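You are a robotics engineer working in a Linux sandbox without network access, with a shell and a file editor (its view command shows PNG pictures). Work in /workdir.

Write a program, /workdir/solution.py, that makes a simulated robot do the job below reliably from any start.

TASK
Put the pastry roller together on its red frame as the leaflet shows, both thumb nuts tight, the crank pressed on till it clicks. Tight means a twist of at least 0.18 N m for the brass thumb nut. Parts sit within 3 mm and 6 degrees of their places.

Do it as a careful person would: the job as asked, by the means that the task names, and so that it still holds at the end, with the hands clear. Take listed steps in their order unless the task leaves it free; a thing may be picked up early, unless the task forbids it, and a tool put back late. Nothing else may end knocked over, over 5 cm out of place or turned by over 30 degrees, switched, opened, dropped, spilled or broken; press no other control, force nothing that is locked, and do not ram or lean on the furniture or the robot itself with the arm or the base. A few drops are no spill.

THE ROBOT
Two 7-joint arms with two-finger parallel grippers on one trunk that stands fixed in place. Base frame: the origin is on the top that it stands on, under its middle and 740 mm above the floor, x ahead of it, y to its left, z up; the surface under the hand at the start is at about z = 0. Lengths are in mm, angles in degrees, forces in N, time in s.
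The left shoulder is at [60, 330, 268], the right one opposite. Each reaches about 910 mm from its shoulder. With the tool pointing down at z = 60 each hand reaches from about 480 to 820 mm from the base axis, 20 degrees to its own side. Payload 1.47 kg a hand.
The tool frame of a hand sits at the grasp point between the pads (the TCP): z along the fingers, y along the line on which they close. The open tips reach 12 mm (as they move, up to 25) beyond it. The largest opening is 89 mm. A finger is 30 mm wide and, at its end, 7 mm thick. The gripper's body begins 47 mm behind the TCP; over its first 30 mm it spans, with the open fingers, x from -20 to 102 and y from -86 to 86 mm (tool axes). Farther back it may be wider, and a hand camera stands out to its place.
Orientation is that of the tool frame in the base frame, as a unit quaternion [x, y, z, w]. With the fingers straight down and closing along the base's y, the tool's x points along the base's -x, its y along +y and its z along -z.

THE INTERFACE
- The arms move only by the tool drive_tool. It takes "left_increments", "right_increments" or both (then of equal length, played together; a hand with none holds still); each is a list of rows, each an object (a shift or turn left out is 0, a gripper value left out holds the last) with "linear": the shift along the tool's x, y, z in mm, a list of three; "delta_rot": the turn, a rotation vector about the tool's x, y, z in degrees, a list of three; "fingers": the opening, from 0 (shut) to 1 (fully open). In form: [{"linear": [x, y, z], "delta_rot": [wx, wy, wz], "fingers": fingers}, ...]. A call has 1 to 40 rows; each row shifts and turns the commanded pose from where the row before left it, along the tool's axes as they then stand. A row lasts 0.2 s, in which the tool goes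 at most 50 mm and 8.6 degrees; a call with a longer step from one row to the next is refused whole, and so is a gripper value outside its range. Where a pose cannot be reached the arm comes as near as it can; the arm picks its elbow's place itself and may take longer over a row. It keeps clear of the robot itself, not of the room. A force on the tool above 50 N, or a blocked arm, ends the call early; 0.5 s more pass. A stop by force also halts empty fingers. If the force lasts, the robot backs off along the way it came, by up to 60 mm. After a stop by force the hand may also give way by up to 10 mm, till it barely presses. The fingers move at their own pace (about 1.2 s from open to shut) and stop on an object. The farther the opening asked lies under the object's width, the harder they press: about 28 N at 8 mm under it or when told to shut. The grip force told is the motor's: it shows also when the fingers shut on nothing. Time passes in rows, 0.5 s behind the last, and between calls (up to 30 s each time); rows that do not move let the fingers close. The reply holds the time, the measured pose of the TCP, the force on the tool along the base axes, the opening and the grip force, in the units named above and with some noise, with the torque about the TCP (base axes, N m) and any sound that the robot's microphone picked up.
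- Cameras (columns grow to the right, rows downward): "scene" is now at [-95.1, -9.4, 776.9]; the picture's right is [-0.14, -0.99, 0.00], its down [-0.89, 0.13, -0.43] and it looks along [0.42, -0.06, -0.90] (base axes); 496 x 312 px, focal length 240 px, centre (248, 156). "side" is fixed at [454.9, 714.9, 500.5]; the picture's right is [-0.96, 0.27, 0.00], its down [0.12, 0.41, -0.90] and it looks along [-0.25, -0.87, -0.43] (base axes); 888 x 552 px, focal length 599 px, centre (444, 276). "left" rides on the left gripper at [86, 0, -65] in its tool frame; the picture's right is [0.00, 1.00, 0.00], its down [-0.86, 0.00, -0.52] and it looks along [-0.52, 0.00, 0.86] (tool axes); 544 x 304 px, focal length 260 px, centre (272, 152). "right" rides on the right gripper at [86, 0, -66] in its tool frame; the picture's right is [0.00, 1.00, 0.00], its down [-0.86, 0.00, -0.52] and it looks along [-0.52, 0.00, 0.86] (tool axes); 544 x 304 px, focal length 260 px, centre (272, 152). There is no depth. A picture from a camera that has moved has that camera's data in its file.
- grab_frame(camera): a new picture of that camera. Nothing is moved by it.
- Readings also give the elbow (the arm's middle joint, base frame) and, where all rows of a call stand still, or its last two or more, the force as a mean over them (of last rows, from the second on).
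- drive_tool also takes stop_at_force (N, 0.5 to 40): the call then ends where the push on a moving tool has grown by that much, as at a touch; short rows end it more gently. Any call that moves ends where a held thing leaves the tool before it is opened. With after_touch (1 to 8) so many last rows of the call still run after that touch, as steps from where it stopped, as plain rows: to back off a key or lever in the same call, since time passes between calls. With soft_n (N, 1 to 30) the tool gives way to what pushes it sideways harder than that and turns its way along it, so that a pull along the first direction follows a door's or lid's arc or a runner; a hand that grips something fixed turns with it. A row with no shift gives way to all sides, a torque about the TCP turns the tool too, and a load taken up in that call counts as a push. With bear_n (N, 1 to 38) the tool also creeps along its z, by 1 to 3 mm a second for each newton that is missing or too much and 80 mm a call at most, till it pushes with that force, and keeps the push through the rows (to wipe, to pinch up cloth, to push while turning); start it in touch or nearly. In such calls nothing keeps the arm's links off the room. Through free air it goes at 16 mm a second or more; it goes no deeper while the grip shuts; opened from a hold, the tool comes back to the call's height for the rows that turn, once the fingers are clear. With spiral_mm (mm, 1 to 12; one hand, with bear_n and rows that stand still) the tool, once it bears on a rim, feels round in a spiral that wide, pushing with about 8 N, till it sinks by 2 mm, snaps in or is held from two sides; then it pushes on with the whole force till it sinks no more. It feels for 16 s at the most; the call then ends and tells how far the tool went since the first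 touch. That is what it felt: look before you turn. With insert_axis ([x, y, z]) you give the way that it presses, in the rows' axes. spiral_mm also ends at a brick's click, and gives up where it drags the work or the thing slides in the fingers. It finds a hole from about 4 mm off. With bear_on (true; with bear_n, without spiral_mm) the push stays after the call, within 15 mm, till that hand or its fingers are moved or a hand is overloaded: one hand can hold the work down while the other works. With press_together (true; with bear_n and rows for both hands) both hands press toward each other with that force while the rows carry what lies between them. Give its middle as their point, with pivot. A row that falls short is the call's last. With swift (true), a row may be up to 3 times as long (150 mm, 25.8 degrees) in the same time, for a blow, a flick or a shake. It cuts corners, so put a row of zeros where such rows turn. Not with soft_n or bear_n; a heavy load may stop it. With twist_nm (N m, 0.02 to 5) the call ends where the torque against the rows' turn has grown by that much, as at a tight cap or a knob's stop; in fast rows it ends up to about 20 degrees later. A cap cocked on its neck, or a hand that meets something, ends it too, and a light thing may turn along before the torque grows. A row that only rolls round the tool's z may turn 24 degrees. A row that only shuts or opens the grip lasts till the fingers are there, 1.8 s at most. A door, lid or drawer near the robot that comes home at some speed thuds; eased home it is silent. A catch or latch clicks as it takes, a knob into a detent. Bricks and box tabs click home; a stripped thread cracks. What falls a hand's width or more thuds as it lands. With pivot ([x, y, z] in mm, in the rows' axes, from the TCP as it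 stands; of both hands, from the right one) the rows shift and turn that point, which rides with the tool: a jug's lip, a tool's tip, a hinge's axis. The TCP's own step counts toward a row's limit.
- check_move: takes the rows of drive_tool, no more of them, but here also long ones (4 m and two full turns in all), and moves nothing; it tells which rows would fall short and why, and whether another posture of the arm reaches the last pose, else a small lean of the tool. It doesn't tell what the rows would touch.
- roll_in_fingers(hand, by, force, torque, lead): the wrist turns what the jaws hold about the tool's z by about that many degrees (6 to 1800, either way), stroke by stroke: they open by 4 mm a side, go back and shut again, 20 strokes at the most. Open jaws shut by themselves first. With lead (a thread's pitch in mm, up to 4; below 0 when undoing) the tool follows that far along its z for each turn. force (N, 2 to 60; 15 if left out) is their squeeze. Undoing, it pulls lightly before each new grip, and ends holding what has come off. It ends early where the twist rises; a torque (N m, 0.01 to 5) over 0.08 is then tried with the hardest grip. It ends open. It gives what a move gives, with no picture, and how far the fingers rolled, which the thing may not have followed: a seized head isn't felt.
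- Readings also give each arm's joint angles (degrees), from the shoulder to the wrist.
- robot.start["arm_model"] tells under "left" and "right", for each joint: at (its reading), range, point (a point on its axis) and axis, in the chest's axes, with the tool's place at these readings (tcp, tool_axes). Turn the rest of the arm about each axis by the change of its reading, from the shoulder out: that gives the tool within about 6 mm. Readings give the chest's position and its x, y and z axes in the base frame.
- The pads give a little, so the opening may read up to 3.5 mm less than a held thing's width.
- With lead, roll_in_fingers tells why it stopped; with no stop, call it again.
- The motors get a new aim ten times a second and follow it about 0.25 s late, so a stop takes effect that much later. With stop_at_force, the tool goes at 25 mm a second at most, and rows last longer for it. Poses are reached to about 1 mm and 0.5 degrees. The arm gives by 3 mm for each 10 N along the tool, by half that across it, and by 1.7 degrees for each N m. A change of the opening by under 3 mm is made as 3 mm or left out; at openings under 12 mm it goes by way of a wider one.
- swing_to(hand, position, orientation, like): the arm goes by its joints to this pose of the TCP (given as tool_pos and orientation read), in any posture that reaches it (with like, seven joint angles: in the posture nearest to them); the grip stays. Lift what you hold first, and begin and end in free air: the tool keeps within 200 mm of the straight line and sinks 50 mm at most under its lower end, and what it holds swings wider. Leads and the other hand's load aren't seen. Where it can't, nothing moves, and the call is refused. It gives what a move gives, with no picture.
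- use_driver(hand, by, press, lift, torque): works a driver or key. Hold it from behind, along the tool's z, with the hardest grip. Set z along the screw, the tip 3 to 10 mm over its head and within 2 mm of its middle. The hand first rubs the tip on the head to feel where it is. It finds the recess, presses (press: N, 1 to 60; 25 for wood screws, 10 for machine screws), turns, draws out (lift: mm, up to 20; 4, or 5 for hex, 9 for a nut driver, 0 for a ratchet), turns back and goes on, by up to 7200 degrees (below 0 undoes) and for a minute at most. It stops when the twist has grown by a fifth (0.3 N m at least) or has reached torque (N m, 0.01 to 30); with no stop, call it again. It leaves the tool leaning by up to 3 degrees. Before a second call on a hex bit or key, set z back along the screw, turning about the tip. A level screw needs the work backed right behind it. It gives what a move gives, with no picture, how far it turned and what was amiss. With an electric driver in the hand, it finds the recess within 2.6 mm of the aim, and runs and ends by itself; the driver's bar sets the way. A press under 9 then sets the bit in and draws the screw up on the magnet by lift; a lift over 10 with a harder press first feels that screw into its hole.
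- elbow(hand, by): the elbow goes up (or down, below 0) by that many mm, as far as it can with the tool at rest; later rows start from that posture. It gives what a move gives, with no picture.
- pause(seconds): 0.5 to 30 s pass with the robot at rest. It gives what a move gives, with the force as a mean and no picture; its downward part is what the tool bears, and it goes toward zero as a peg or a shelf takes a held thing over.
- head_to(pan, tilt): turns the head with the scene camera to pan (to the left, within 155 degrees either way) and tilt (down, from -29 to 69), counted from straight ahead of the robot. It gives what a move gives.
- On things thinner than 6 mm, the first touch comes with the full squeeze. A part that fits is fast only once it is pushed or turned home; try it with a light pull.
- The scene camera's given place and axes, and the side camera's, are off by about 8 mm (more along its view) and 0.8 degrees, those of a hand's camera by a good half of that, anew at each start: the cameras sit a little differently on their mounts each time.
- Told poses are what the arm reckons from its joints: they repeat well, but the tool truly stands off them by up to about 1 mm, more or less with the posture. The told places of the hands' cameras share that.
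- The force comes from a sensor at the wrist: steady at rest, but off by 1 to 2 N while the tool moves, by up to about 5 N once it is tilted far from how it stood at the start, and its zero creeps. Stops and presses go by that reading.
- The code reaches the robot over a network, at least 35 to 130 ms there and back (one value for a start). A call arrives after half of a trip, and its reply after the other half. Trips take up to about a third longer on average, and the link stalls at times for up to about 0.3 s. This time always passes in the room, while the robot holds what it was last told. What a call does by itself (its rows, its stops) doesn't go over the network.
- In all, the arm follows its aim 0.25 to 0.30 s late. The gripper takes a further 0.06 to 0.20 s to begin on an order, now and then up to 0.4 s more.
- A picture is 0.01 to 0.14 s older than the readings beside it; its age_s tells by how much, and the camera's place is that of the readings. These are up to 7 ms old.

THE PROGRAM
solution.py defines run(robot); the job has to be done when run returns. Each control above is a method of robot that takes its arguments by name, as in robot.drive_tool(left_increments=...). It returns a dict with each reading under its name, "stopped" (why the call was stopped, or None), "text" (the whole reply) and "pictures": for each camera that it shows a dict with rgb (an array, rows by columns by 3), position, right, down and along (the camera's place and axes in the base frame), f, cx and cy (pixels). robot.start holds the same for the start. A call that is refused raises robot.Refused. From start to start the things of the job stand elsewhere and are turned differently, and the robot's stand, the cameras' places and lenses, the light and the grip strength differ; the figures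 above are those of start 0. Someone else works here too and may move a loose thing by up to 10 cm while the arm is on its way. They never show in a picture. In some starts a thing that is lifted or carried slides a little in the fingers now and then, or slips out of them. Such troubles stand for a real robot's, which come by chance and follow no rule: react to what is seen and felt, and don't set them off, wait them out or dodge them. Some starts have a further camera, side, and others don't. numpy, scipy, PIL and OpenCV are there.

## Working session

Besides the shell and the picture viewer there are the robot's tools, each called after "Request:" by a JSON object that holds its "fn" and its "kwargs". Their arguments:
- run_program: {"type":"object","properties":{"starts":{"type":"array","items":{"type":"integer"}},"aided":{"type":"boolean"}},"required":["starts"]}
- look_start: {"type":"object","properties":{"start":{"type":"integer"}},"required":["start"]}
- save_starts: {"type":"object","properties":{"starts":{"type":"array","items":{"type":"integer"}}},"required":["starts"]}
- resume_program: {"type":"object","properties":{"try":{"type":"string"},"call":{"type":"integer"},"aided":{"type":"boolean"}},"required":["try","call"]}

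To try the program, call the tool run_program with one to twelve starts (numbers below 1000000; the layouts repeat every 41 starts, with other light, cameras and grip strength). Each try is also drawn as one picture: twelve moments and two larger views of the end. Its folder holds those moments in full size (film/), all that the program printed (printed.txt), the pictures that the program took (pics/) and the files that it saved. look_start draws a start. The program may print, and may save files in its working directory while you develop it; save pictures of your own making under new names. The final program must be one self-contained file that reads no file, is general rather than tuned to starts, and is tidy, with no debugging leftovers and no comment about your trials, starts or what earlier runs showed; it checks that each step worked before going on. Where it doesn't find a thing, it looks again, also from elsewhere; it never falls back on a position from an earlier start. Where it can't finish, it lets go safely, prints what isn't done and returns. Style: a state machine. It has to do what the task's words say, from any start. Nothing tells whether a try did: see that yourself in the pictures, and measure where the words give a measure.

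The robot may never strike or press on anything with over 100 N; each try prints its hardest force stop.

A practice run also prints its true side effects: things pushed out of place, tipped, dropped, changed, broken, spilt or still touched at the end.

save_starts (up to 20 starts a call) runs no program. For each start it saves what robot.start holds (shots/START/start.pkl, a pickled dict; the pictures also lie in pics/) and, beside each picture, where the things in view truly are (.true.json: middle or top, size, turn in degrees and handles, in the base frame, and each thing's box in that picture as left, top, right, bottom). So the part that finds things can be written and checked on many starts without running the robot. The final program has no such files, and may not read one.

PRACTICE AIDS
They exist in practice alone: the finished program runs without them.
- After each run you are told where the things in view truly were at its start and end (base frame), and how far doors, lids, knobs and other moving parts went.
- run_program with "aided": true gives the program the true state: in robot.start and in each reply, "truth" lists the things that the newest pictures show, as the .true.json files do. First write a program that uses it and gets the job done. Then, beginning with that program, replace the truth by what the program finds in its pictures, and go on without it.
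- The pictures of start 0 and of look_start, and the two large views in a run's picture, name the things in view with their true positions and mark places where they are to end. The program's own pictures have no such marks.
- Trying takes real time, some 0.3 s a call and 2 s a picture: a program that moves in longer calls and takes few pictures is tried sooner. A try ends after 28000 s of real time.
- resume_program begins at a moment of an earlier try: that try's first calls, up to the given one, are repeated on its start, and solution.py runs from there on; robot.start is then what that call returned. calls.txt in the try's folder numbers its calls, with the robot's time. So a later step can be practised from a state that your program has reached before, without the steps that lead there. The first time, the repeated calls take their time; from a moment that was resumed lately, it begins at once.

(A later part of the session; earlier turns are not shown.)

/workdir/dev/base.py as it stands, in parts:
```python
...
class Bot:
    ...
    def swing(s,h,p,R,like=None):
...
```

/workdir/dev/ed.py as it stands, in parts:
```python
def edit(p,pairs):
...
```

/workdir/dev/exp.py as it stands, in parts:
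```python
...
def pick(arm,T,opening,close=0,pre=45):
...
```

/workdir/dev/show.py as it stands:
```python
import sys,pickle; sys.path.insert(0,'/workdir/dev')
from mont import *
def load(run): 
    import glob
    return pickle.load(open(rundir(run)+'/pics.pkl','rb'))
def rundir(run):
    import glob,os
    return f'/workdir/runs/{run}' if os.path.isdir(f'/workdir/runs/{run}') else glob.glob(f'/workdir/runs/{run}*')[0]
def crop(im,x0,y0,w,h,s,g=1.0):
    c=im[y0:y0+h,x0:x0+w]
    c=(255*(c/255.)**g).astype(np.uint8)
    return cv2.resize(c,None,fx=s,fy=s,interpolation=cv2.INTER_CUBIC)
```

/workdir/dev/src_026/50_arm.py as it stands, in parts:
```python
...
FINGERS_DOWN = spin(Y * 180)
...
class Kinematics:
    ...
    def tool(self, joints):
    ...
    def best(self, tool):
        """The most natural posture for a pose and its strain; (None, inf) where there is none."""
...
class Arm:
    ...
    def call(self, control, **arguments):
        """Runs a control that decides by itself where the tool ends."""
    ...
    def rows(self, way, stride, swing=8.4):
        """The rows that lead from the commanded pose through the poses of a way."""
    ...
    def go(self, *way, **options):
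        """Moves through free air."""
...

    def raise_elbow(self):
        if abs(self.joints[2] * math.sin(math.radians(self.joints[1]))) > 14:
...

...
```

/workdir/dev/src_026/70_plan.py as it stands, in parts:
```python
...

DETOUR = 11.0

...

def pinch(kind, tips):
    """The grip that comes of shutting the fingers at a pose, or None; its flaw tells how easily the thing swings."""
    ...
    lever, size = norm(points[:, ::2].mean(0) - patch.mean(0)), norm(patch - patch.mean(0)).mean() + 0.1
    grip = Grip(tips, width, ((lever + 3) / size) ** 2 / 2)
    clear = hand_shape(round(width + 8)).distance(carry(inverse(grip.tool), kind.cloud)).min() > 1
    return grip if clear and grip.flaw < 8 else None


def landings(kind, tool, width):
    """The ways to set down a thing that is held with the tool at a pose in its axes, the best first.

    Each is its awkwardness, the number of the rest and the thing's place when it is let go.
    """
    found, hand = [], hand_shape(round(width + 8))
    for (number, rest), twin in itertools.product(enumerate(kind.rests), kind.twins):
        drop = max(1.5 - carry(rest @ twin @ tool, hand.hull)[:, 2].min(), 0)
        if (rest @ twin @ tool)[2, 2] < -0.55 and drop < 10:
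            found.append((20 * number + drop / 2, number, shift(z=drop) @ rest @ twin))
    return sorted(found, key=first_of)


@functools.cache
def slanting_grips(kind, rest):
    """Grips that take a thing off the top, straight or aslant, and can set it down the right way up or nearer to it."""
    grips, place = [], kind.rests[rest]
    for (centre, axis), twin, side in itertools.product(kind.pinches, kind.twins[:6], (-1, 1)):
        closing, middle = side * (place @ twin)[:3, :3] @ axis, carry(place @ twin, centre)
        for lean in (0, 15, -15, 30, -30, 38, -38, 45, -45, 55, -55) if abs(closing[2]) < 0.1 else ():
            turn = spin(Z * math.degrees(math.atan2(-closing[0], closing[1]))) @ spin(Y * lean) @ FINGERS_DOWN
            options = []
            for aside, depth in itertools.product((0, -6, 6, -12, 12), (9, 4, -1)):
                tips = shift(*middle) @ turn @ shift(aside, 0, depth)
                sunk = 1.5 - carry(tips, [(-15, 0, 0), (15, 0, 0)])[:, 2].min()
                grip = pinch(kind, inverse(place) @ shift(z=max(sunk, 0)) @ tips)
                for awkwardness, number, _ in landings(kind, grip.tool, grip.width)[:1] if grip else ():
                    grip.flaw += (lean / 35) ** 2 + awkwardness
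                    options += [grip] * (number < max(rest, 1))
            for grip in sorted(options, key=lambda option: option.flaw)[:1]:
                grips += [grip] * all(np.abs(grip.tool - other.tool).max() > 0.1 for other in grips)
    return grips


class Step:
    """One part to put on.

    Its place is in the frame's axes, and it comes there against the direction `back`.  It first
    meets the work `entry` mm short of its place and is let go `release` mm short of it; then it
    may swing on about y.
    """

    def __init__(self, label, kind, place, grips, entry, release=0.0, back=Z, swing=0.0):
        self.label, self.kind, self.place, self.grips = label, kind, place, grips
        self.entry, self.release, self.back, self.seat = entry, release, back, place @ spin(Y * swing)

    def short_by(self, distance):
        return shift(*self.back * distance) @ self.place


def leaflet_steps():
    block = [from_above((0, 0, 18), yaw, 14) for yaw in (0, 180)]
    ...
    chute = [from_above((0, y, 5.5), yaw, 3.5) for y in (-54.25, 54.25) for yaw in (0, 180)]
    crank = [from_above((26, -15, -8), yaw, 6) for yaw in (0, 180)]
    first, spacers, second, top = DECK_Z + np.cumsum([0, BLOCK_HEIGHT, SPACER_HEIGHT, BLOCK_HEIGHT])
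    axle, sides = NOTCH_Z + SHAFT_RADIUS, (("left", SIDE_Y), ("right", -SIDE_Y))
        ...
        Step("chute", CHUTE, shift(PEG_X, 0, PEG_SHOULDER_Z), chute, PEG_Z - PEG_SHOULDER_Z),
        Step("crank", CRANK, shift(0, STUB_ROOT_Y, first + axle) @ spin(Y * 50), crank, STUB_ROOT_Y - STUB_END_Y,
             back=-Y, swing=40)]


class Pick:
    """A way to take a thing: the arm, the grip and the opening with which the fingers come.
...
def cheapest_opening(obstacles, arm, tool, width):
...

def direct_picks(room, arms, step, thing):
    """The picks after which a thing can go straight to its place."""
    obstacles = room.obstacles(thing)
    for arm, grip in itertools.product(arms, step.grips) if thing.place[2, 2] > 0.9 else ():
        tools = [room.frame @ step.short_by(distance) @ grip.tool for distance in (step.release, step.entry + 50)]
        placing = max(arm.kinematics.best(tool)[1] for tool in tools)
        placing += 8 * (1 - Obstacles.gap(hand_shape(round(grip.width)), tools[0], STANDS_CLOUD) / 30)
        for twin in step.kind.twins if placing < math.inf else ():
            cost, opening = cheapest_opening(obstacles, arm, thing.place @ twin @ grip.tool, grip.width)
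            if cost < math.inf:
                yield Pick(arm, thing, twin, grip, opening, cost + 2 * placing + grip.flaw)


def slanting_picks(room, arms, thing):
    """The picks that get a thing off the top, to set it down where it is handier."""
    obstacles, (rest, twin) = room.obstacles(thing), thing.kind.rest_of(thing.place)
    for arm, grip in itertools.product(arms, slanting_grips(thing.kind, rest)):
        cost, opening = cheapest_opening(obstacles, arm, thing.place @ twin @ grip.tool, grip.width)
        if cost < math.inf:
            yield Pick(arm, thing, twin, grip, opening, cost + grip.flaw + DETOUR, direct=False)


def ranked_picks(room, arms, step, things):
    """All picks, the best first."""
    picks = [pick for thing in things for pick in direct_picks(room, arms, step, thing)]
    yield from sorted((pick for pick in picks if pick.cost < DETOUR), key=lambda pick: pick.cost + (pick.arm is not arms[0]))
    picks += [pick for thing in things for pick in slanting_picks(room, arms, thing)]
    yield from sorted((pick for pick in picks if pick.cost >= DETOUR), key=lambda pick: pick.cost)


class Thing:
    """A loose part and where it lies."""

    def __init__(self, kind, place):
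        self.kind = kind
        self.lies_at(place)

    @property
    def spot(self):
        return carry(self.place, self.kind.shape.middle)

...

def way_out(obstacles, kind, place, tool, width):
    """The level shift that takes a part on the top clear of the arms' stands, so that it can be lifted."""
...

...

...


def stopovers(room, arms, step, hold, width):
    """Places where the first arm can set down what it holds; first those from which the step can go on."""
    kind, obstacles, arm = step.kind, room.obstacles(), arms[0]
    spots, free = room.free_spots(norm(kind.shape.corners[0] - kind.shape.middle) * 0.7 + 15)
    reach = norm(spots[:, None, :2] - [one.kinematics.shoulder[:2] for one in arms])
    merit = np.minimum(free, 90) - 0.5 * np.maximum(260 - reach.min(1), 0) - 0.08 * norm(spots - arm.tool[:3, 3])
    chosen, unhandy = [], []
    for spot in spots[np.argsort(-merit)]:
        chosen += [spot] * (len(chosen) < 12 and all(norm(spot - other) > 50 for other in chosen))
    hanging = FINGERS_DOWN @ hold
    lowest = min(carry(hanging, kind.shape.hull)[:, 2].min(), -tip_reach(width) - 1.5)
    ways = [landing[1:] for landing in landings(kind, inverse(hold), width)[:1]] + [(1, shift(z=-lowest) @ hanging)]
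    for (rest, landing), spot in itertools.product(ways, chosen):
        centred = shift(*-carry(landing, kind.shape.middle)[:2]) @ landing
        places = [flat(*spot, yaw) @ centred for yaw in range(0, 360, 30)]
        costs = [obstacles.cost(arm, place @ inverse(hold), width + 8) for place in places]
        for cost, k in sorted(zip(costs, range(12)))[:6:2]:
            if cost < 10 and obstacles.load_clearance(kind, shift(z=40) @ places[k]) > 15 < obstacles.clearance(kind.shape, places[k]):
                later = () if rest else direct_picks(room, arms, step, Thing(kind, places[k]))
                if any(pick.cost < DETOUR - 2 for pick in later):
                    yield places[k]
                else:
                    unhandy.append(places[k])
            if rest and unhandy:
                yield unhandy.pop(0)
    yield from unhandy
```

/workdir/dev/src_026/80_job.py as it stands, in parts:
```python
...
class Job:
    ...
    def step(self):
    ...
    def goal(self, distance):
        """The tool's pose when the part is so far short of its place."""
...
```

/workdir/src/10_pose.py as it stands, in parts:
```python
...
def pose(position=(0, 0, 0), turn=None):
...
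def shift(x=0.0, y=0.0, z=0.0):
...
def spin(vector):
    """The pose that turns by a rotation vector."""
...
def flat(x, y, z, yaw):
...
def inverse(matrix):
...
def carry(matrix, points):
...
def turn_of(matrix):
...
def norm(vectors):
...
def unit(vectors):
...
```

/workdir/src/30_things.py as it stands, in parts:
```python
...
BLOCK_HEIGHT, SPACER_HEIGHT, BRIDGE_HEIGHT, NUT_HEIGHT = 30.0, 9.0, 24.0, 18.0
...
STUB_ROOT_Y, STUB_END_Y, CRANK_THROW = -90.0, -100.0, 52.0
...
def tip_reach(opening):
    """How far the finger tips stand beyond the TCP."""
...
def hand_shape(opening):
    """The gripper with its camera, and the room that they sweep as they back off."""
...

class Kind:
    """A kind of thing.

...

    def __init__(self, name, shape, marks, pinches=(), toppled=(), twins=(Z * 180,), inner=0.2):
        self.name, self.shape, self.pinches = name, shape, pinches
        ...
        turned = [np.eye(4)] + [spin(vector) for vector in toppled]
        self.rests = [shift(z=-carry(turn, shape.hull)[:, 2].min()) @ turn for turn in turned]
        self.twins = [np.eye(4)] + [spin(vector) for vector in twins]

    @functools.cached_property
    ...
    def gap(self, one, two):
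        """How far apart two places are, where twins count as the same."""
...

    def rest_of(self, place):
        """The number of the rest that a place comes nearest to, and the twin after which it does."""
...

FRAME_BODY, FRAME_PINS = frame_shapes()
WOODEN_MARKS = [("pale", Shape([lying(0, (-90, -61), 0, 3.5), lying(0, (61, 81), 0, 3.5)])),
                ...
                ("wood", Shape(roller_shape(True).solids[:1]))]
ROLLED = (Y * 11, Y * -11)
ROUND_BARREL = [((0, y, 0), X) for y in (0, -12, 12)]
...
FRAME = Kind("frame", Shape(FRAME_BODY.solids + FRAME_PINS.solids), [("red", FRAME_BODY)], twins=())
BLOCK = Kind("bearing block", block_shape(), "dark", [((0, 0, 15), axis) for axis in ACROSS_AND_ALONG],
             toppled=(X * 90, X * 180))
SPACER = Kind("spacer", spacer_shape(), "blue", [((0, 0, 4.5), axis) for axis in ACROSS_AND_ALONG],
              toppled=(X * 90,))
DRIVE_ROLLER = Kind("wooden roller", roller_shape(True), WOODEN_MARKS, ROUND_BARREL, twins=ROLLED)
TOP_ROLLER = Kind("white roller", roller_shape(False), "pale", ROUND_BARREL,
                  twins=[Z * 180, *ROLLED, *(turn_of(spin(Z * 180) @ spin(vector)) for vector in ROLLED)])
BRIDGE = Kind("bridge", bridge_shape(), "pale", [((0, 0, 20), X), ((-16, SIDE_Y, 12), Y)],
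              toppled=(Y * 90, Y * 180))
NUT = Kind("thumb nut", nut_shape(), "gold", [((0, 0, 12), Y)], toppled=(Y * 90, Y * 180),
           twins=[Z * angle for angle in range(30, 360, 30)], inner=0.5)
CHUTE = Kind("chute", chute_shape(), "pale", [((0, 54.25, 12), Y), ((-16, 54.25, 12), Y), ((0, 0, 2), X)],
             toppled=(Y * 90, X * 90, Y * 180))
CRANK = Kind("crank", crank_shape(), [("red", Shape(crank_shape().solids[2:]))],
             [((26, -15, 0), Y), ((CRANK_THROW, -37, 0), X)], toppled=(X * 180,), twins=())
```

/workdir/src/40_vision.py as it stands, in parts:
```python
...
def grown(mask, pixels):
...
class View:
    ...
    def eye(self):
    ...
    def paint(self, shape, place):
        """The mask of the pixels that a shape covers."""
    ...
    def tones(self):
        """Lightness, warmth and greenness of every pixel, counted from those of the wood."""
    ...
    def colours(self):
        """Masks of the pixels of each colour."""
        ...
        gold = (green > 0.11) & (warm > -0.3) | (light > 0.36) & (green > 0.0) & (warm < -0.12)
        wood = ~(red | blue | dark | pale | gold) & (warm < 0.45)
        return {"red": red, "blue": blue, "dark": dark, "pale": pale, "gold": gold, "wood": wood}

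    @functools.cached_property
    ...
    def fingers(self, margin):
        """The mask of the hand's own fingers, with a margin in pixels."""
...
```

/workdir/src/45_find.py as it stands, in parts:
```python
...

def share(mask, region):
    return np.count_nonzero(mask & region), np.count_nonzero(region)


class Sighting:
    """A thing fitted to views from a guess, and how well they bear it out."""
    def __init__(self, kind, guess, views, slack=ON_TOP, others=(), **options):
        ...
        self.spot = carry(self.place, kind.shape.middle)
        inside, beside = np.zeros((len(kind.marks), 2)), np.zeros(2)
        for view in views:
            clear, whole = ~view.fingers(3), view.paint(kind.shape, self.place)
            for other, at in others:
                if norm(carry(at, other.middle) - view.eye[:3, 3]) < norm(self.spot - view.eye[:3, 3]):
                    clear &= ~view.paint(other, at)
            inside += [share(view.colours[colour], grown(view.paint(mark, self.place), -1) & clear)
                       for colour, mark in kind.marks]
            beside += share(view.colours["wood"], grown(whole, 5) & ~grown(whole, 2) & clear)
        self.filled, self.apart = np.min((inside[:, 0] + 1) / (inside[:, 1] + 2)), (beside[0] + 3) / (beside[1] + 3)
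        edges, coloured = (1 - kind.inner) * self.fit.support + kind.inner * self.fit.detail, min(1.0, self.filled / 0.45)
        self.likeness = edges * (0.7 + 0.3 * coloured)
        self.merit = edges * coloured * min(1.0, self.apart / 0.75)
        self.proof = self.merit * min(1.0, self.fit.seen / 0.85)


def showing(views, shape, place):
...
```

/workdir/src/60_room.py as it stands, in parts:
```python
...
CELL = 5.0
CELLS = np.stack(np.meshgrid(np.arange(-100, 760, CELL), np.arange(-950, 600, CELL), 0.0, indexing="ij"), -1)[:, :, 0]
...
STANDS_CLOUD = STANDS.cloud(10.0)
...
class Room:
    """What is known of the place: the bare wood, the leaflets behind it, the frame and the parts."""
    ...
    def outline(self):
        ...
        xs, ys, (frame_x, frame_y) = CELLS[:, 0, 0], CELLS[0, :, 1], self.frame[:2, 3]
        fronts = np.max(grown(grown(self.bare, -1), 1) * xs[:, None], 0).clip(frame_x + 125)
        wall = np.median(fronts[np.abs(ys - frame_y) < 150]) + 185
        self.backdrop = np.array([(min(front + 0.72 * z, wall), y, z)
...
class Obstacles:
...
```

View /workdir/pics/a.png

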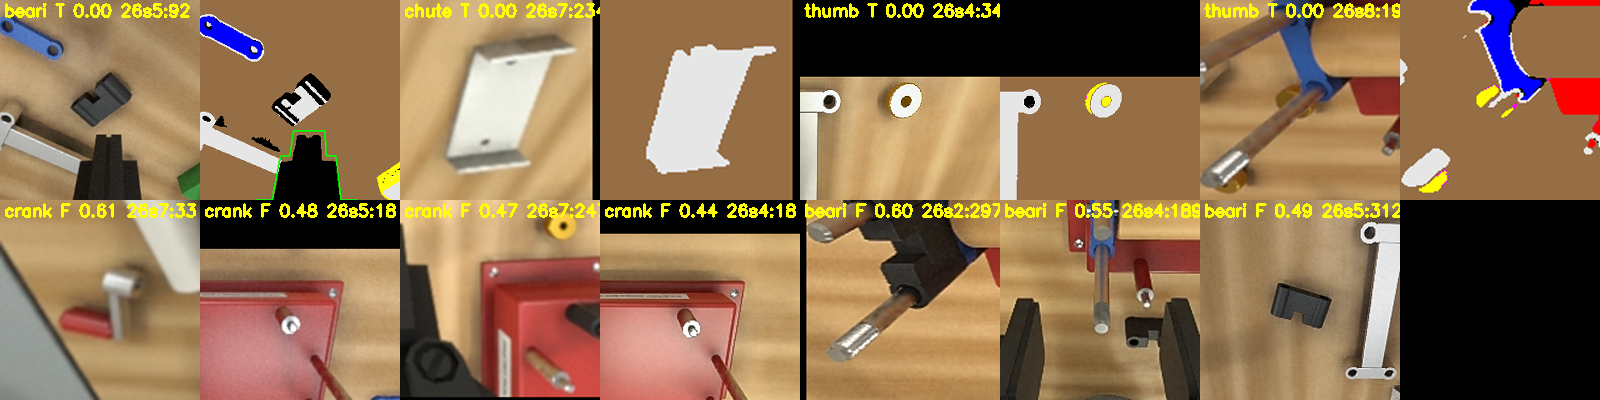

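```bash
cd /workdir; python3 - <<'E'
exec(open('dev/ed.py').read())
# ---- vision
edit('40_vision.py',[('''        wood = ~(red | blue | dark | pale | gold) & (warm < 0.45)
        return {"red": red, "blue": blue, "dark": dark, "pale": pale, "gold": gold, "wood": wood}''','''        wood = ~(red | blue | dark | pale | gold) & (warm < 0.45)
        glare = (light > 0.36) & grown(gold, 7)
        return {"red": red, "blue": blue, "dark": dark, "pale": pale, "gold": gold | glare, "wood": wood}''')])
edit('45_find.py',[(('        inside, beside = np.zeros(','        self.likeness'),'''        inside, beside = np.zeros((len(kind.marks), 2)), np.zeros(2)
        for view in views:
            clear, whole = ~view.fingers(3), view.paint(kind.shape, self.place)
            for other, at in others:
                if norm(carry(at, other.middle) - view.eye[:3, 3]) < norm(self.spot - view.eye[:3, 3]):
                    clear &= ~view.paint(other, at)
            cores = [grown(view.paint(mark, self.place), -1) & clear for _, mark in kind.marks]
            inside += [(view.colours[colour][core].sum(), core.sum()) for (colour, _), core in zip(kind.marks, cores)]
            if cores[0].any():
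                rim = grown(whole, 5) & ~grown(whole, 2) & clear
                unlike = norm((view.tones[rim] - np.median(view.tones[cores[0]], 0)) / (0.3, 0.2, 0.1)) > 1
                beside += np.maximum(view.colours["wood"][rim], 0.65 * unlike).sum(), rim.sum()
        self.filled, self.apart = np.min((inside[:, 0] + 1) / (inside[:, 1] + 2)), (beside[0] + 3) / (beside[1] + 3)
        coloured = min(1.0, self.filled / 0.45)
        edges = (1 - kind.inner) * self.fit.support + kind.inner * self.fit.detail
'''),('''def share(mask, region):
    return np.count_nonzero(mask & region), np.count_nonzero(region)


''','')])
# ---- things
edit('30_things.py',[('''        self.rests = [shift(z=-carry(turn, shape.hull)[:, 2].min()) @ turn for turn in turned]
        self.twins = [np.eye(4)] + [spin(vector) for vector in twins]
''','''        self.rests = [self.grounded(turn) for turn in turned]
        self.twins = [np.eye(4), *twins]
'''),('twins=(Z * 180,), inner=0.2','twins=(REVERSED,), inner=0.2'),
('class Kind:','''REVERSED = spin(Z * 180)


class Kind:'''),
(('    def rest_of(self, place):','FRAME_BODY, FRAME_PINS ='),'''    def lowest(self, place):
        return carry(place, self.shape.hull)[:, 2].min()

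    def grounded(self, place):
        return shift(z=-self.lowest(place)) @ place


'''),
('ROLLED = (Y * 11, Y * -11)','ROLLED = (spin(Y * 11), spin(Y * -11))\nFLIPPED = shift(z=SPACER_HEIGHT) @ spin(X * 180)'),
('toppled=(X * 90,))','toppled=(X * 90,), twins=(REVERSED, FLIPPED, FLIPPED @ REVERSED))'),
('twins=[Z * 180, *ROLLED, *(turn_of(spin(Z * 180) @ spin(vector)) for vector in ROLLED)]','twins=[REVERSED, *ROLLED, *(REVERSED @ twin for twin in ROLLED)]'),
('twins=[Z * angle for','twins=[spin(Z * angle) for'),
])
# ---- room
edit('60_room.py',[('''        fronts = np.max(grown(grown(self.bare, -1), 1) * xs[:, None], 0).clip(frame_x + 125)
''','''        hidden = ~grown(grown(self.bare, -1), 1) | (CELLS[..., 0] > xs[-24])
        deep = cv2.morphologyEx(hidden.view(np.uint8), cv2.MORPH_OPEN, np.ones((21, 1), np.uint8)) > 0
        fronts = xs[np.argmax(deep & (CELLS[..., 0] > frame_x + 125), 0)] - CELL
''')])
# ---- arm
edit('50_arm.py',[('''    def raise_elbow(self):''','''    def swing(self, goal):
        """Goes by the joints to a pose high over the table and into its most natural posture; True if it did."""
        joints, _ = self.kinematics.best(goal)
        try:
            self.call("swing_to", position=goal[:3, 3].tolist(), like=joints.tolist(),
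                      orientation=Rotation.from_matrix(goal[:3, :3]).as_quat().tolist())
        except self.robot.Refused:
            return False
        return not self.stopped

    def raise_elbow(self):''')])
# ---- plan
edit('70_plan.py',[(('DETOUR = 11.0','def pinch('),'''DETOUR, FUTILE = 11.0, 20.0
LEANS = (0, 15, -15, 30, -30, 38, -38, 45, -45, 50, -50, 55, -55, 60, -60)


class Grip:
    """How a hand holds a thing: the tool's pose in the thing's axes, and the thing's width there.

    The crank goes on at any angle; the roll tells at which one with this grip.
    """

    def __init__(self, tips, width, flaw=0.0, roll=0.0):
        self.tool, self.width, self.flaw, self.roll = tips @ shift(z=-tip_reach(width)), width, flaw, roll


def from_above(spot, yaw, width, flaw=0.0, roll=0.0):
    return Grip(flat(*spot, yaw) @ FINGERS_DOWN, width, flaw, roll)


def turns_left(kind, place):
    """How many quarter turns a thing is from lying so that it can be put on."""
    quarters = round(math.acos(np.clip(place[2, 2], -1, 1)) / (math.pi / 2))
    return quarters % 2 if kind in (SPACER, CRANK) else quarters


'''),
('''((lever + 3) / size) ** 2 / 2)''','''((lever + 3) / size) ** 2 / 2)'''),
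('grip.flaw < 8 else','grip.flaw < 14 else'),
(('def landings(','class Step:'),'''def landings(kind, tool, width):
    """The ways to set down a thing that is held with the tool at a pose in its axes, the best first.

    Each is the quarter turns that are left then, how far it has to drop and its place when it is let go.
    """
    found, hand = [], hand_shape(round(width + 8))
    for rest, twin in itertools.product(kind.rests, kind.twins):
        drop = max(1.5 - carry(rest @ twin @ tool, hand.hull)[:, 2].min(), 0)
        if (rest @ twin @ tool)[2, 2] < -0.45 and drop < 10:
            found.append((turns_left(kind, rest), drop, shift(z=drop) @ rest @ twin))
    return sorted(found, key=lambda landing: landing[:2])


@functools.cache
def slanting_grips(kind, up):
    """Grips, straight or aslant, for a thing that lies with a direction of its own upward.

    A grip that can't set a toppled thing down nearer to the right way up has a grave flaw.
    """
    grips, place = [], kind.grounded(pose(turn=Rotation.align_vectors([Z], [up])[0].as_matrix()))
    lines = {(*np.round(carry(place @ twin, centre), 1), *np.round(side * (place @ twin)[:3, :3] @ axis, 3))
             for (centre, axis), twin, side in itertools.product(kind.pinches, kind.twins, (-1, 1))}
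    flattest = min(abs(line[5]) for line in lines)
    for line, lean in itertools.product(sorted(lines), LEANS):
        middle, closing = np.array(line[:3]), unit(np.array(line[3:]))
        if abs(closing[2]) > (flattest + 0.1 if kind is NUT else 0.6 if flattest > 0.01 else 0.1):
            continue
        across = unit(np.cross(Z, closing))
        turn, options = pose(turn=np.column_stack([across, closing, np.cross(across, closing)])) @ spin(Y * lean), []
        for aside, depth in itertools.product((0, -6, 6, -12, 12), (9, 4, -1)):
            tips = shift(*middle) @ turn @ shift(aside, 0, depth)
            sunk = 1.5 - carry(tips, [(-15, 0, 0), (15, 0, 0)])[:, 2].min()
            grip = pinch(kind, inverse(place) @ shift(z=max(sunk, 0)) @ tips)
            for left, drop, _ in landings(kind, grip.tool, grip.width)[:1] if grip else ():
                grip.flaw += (lean / 35) ** 2 + drop / 2 + FUTILE * (left >= max(turns_left(kind, place), 1))
                options.append(grip)
        for grip in sorted(options, key=lambda option: option.flaw)[:1]:
            grips += [grip] * all(np.abs(grip.tool - other.tool).max() > 0.1 for other in grips)
    return grips


'''),
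(('    Its place is in the frame','def leaflet_steps'),'''    Its place is in the frame's axes, and it comes there against the direction `back`.  It first
    meets the work `entry` mm short of its place and is let go `release` mm short of it.
    """

    def __init__(self, label, kind, place, grips, entry, release=0.0, back=Z):
        self.label, self.kind, self.place, self.grips = label, kind, place, grips
        self.entry, self.release, self.back = entry, release, back

    def short_by(self, distance, grip):
        return shift(*self.back * distance) @ self.place @ spin(Y * grip.roll)


'''),
('''    crank = [from_above((26, -15, -8), yaw, 6) for yaw in (0, 180)]
''','''    crank = [from_above((26, -15, -8), yaw, 6, roll=-40) for yaw in (0, 180)]
    crank += [Grip(flat(26, -15, 8, yaw), 6, flaw, roll) for yaw in (0, 180) for flaw, roll in ((0, 40), (1, 150))]
'''),
('''spin(Y * 50), crank, STUB_ROOT_Y - STUB_END_Y,
             back=-Y, swing=40)]''','''spin(Y * 90), crank, STUB_ROOT_Y - STUB_END_Y,
             back=-Y)]'''),
(('def direct_picks(','def way_out('),'''def direct_picks(room, arms, step, thing):
    """The picks after which a thing can go straight to its place."""
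    obstacles = room.obstacles(thing)
    for arm, grip in itertools.product(arms, step.grips):
        twins = [twin for twin in step.kind.twins if (thing.place @ twin @ grip.tool)[2, 2] < -0.95]
        tools = [room.frame @ step.short_by(distance, grip) @ grip.tool for distance in (step.release, step.entry + 50)]
        placing = max(arm.kinematics.best(tool)[1] for tool in tools) if twins else math.inf
        placing += 8 * (1 - Obstacles.gap(hand_shape(round(grip.width)), tools[0], STANDS_CLOUD) / 30)
        for twin in twins if placing < math.inf else ():
            cost, opening = cheapest_opening(obstacles, arm, thing.place @ twin @ grip.tool, grip.width)
            if cost < math.inf:
                yield Pick(arm, thing, twin, grip, opening, cost + 2 * placing + grip.flaw)


def slanting_picks(room, arms, thing):
    """The picks that get a thing off the top, to set it down where it is handier."""
    obstacles = room.obstacles(thing)
    for arm, grip in itertools.product(arms, slanting_grips(thing.kind, tuple(np.round(thing.place[2, :3], 2)))):
        cost, opening = cheapest_opening(obstacles, arm, thing.place @ grip.tool, grip.width)
        if cost < math.inf:
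            yield Pick(arm, thing, np.eye(4), grip, opening, cost + grip.flaw + DETOUR, direct=False)


def ranked_picks(room, arms, step, things):
    """All picks, the best first."""
    picks = [pick for thing in things for pick in direct_picks(room, arms, step, thing)]
    easy = [pick for pick in picks if pick.cost < DETOUR]
    yield from sorted(easy, key=lambda pick: pick.cost + (pick.arm is not arms[0]))
    picks += [pick for thing in things for pick in slanting_picks(room, arms, thing)]
    yield from sorted((pick for pick in picks if pick not in easy), key=lambda pick: pick.cost)


class Thing:
    """A loose part, where it lies and how sure that is."""

    def __init__(self, kind, place, merit=0.0):
        self.kind, self.merit = kind, merit
        self.lies_at(place)

    @property
    def spot(self):
        return carry(self.place, self.kind.shape.middle)

    def lies_at(self, place):
        self.place = self.kind.grounded(place) if self.kind.lowest(place) < 2.5 else place


'''),
(('def stopovers(',None),'''def stopovers(room, arms, step, hold, width):
    """Places where the first arm can set down what it holds; first those from which the step can go on."""
    kind, obstacles, arm = step.kind, room.obstacles(), arms[0]
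    spots, free = room.free_spots(norm(kind.shape.corners[0] - kind.shape.middle) * 0.7 + 15)
    reach = norm(spots[:, None, :2] - [one.kinematics.shoulder[:2] for one in arms])
    merit = np.minimum(free, 90) - 0.5 * np.maximum(260 - reach.min(1), 0) - 0.08 * norm(spots - arm.tool[:3, 3])
    chosen = []
    for spot in spots[np.argsort(-merit)]:
        chosen += [spot] * (len(chosen) < 14 and all(norm(spot - other) > 50 for other in chosen))
    hanging = FINGERS_DOWN @ hold
    hanging = shift(z=-min(kind.lowest(hanging), -tip_reach(width) - 1.5)) @ hanging
    for landing in [landing[2] for landing in landings(kind, inverse(hold), width)[:2]] + [hanging]:
        centred, unhandy = shift(*-carry(landing, kind.shape.middle)[:2]) @ landing, []
        easy = DETOUR + 0.7 * FUTILE if turns_left(kind, landing) else DETOUR - 2
        for spot in chosen:
            places = [flat(*spot, yaw) @ centred for yaw in range(0, 360, 30)]
            costs = [(obstacles.cost(arm, place @ inverse(hold), width + 8), place) for place in places]
            for cost, place in sorted(costs, key=first_of)[:6:2]:
                if cost > 10 or min(obstacles.load_clearance(kind, shift(z=40) @ place),
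                                    obstacles.clearance(kind.shape, place)) < 15:
                    continue
                later = ranked_picks(room, arms, step, [Thing(kind, kind.grounded(place))])
                prospect = 0 if landing is hanging else next((pick.cost for pick in later), math.inf)
                if prospect < easy:
                    yield place
                else:
                    unhandy.append((prospect, place))
        yield from (place for _, place in sorted(unhandy, key=first_of)[:4])
''')])
E
cat > dev/t_grips.py <<'E'
exec(open('/workdir/dev/lab.py').read())
for kind in (BLOCK,SPACER,DRIVE_ROLLER,BRIDGE,NUT,CHUTE,CRANK):
    for r in range(len(kind.rests)):
        t=time.time(); gs=slanting_grips(kind,tuple(np.round(kind.rests[r][2,:3],2))); rows={}
        for g in gs:
            T=kind.rests[r]@g.tool
            rows.setdefault((round(g.width),round(np.degrees(np.arccos(-T[2,2])))),set()).add(round(float(g.flaw)))
        print(kind.name,r,len(gs),round(time.time()-t,1),'s',' '.join(f'w{k[0]}/{k[1]}:{sorted(v)[0]}' for k,v in sorted(rows.items())))
steps=leaflet_steps(); room=Room(); room.frame=np.eye(4); room.built=[(s.kind,s.place) for s in steps[:-1]]
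pts=room.cloud(); s=steps[-1]
for g in s.grips+[Grip(flat(26,-15,8,0),6,0,r) for r in (30,140,160)]:
    T=s.short_by(0,g)@g.tool; print(g.roll,T[:3,2],T[:3,0],Obstacles.gap(hand_shape(14),T,pts).round(1),carry(T,hand_shape(14).hull)[:,2].min().round())
E
python3 dev/t_grips.py
```

```text
bearing block 0 54 1.6 s w14/0:0 w15/15:5 w15/30:1 w15/38:2 w15/45:2 w15/50:2 w15/55:4 w15/60:4 w55/0:1 w55/15:1 w55/30:1 w55/38:2 w55/45:2 w55/50:2 w55/55:3 w55/60:3
bearing block 1 30 0.8 s w55/0:20 w55/15:20 w55/30:5 w55/38:6 w55/45:5 w55/50:6 w55/55:5 w55/60:5
bearing block 2 54 1.7 s w14/0:20 w15/15:25 w15/30:21 w15/38:22 w15/45:22 w15/50:22 w15/55:23 w15/60:24 w55/0:20 w55/15:20 w55/30:2 w55/38:3 w55/45:4 w55/50:4 w55/55:5 w55/60:5
spacer 0 54 0.5 s w14/0:0 w14/15:1 w14/30:2 w14/38:2 w14/45:2 w14/50:3 w14/55:3 w14/60:4 w55/0:1 w55/15:2 w55/30:2 w55/38:3 w55/45:3 w55/50:3 w55/55:4 w55/60:4
spacer 1 30 0.3 s w55/0:20 w55/15:21 w55/30:13 w55/38:17 w55/45:12 w55/50:12 w55/55:11 w55/60:9
wooden roller 0 68 2.9 s w35/0:0 w35/15:0 w35/30:1 w35/38:1 w35/45:2 w35/50:2 w35/55:3 w35/60:3
bridge 0 34 2.7 s w15/0:8 w15/15:12 w21/0:0 w21/15:1 w21/30:1 w21/38:2 w21/45:2 w21/50:3 w21/55:3 w21/60:4
bridge 1 32 1.6 s w14/15:21 w15/0:26 w15/15:26 w15/30:15 w15/38:28 w15/45:29 w15/50:16 w15/55:16 w15/60:16
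bridge 2 76 3.2 s w15/0:29 w15/15:29 w15/30:10 w15/38:10 w15/45:9 w15/50:9 w15/55:10 w15/60:10 w21/0:20 w21/15:21 w21/30:22 w21/38:23 w21/45:23 w21/50:24 w21/55:24 w21/60:24/workdir/dev/t_grips.py:7: RuntimeWarning: invalid value encountered in arccos
  rows.setdefault((round(g.width),round(np.degrees(np.arccos(-T[2,2])))),set()).add(round(float(g.flaw)))
Traceback (most recent call last):
  File "/workdir/dev/t_grips.py", line 7, in <module>
    rows.setdefault((round(g.width),round(np.degrees(np.arccos(-T[2,2])))),set()).add(round(float(g.flaw)))
                                    ~~~~~^^^^^^^^^^^^^^^^^^^^^^^^^^^^^^^^
ValueError: cannot convert float NaN to integer
```

```bash
cd /workdir; sed -i 's/np.arccos(-T\[2,2\])/np.arccos(min(1,-T[2,2]))/; s/for kind in (BLOCK,SPACER,DRIVE_ROLLER,BRIDGE,/for kind in (/' dev/t_grips.py; python3 dev/t_grips.py
```

```text
thumb nut 0 180 2.3 s w25/0:1 w25/15:1 w25/30:2 w25/38:2 w25/45:3 w25/50:3 w25/55:3 w25/60:4 w26/0:1 w26/15:1 w26/30:2 w26/38:2 w26/45:3 w26/50:3 w26/55:4 w26/60:4
thumb nut 1 30 0.4 s w25/0:21 w25/15:21 w25/30:3 w25/38:4 w25/45:5 w25/50:5 w25/55:6 w25/60:6
thumb nut 2 180 2.1 s w15/38:4 w16/38:4 w25/0:21 w25/15:21 w25/30:5 w25/38:22 w25/45:5 w25/50:5 w25/55:5 w25/60:4 w26/0:21 w26/15:21 w26/30:6 w26/38:22 w26/45:6 w26/50:6 w26/55:5 w26/60:5
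chute 0 150 4.0 s w4/0:1 w4/15:1 w4/30:3 w4/38:4 w4/45:5 w4/50:5 w4/55:5 w4/60:6 w54/0:0 w54/15:1 w54/30:3 w54/38:3 w54/45:4 w54/50:4 w54/55:4 w54/60:5
chute 1 66 2.5 s w4/0:21 w4/15:22 w4/30:3 w4/38:4 w4/45:5 w4/50:5 w4/55:5 w4/60:5
chute 2 30 1.1 s w54/0:21 w54/15:21 w54/30:3 w54/38:4 w54/45:4 w54/50:4 w54/55:5 w54/60:5
chute 3 30 3.4 s w54/0:20 w54/15:20 w54/30:1 w54/38:1 w54/45:2 w54/50:2 w54/55:3 w54/60:3
crank 0 40 0.6 s w6/30:1 w6/38:2 w6/45:3 w6/50:3 w6/55:3 w19/0:2 w19/15:1 w19/30:3 w19/38:3 w19/45:5 w19/50:5 w19/55:6 w19/60:7
crank 1 40 0.6 s w6/30:1 w6/38:2 w6/45:3 w6/50:3 w6/55:3 w19/0:2 w19/15:1 w19/30:3 w19/38:3 w19/45:5 w19/50:5 w19/55:6 w19/60:7
-40 [-0.77  0.   -0.64] [-0.64  0.    0.77] 5.0 43.0
-40 [-0.77  0.   -0.64] [ 0.64 -0.   -0.77] 5.0 22.0
40 [ 0.77  0.   -0.64] [-0.64  0.   -0.77] -13.4 22.0
150 [-0.87  0.   -0.5 ] [-0.5   0.    0.87] -3.7 85.0
40 [ 0.77  0.   -0.64] [0.64 0.   0.77] -13.4 43.0
150 [-0.87  0.   -0.5 ] [ 0.5   0.   -0.87] -3.7 45.0
30 [ 0.87  0.   -0.5 ] [-0.5   0.   -0.87] -13.4 -0.0
140 [-0.77  0.   -0.64] [-0.64  0.    0.77] -10.1 83.0
160 [-0.94  0.   -0.34] [-0.34  0.    0.94] -1.4 78.0
```

```bash
cd /workdir; cat > dev/e1.py <<'E'
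exec(open('/workdir/dev/lab.py').read())
steps=leaflet_steps(); room=Room(); room.frame=np.eye(4); room.built=[(s.kind,s.place) for s in steps[:-1]]
pts=np.vstack([carry(p,k.skin) for k,p in room.built]+[FRAME.shape.cloud(2)]); s=steps[-1]
for name,mk,rolls in (('up',lambda yaw,r:from_above((26,-15,-8),yaw,6,0,r),range(-110,-20,5)),('flip',lambda yaw,r:Grip(flat(26,-15,8,yaw),6,0,r),range(40,100,5))):
  for yaw in (0,180):
    print(name,yaw,' '.join(f'{r}:{Obstacles.gap(hand_shape(14),s.short_by(0,g)@g.tool,pts):.0f}' for r in rolls for g in [mk(yaw,r)]))
E
python3 dev/e1.py
```

```text
up 0 -110:-14 -105:-15 -100:-15 -95:-15 -90:-15 -85:-15 -80:-14 -75:-7 -70:-2 -65:0 -60:3 -55:5 -50:5 -45:5 -40:5 -35:5 -30:5 -25:5
up 180 -110:-14 -105:-15 -100:-15 -95:-15 -90:-15 -85:-15 -80:-14 -75:-7 -70:-2 -65:0 -60:3 -55:5 -50:6 -45:6 -40:5 -35:5 -30:5 -25:5
flip 0 40:-13 45:-13 50:-13 55:-10 60:-6 65:-2 70:-2 75:-5 80:-8 85:-11 90:-15 95:-15
flip 180 40:-13 45:-13 50:-13 55:-10 60:-6 65:-2 70:-2 75:-5 80:-8 85:-11 90:-15 95:-15
```

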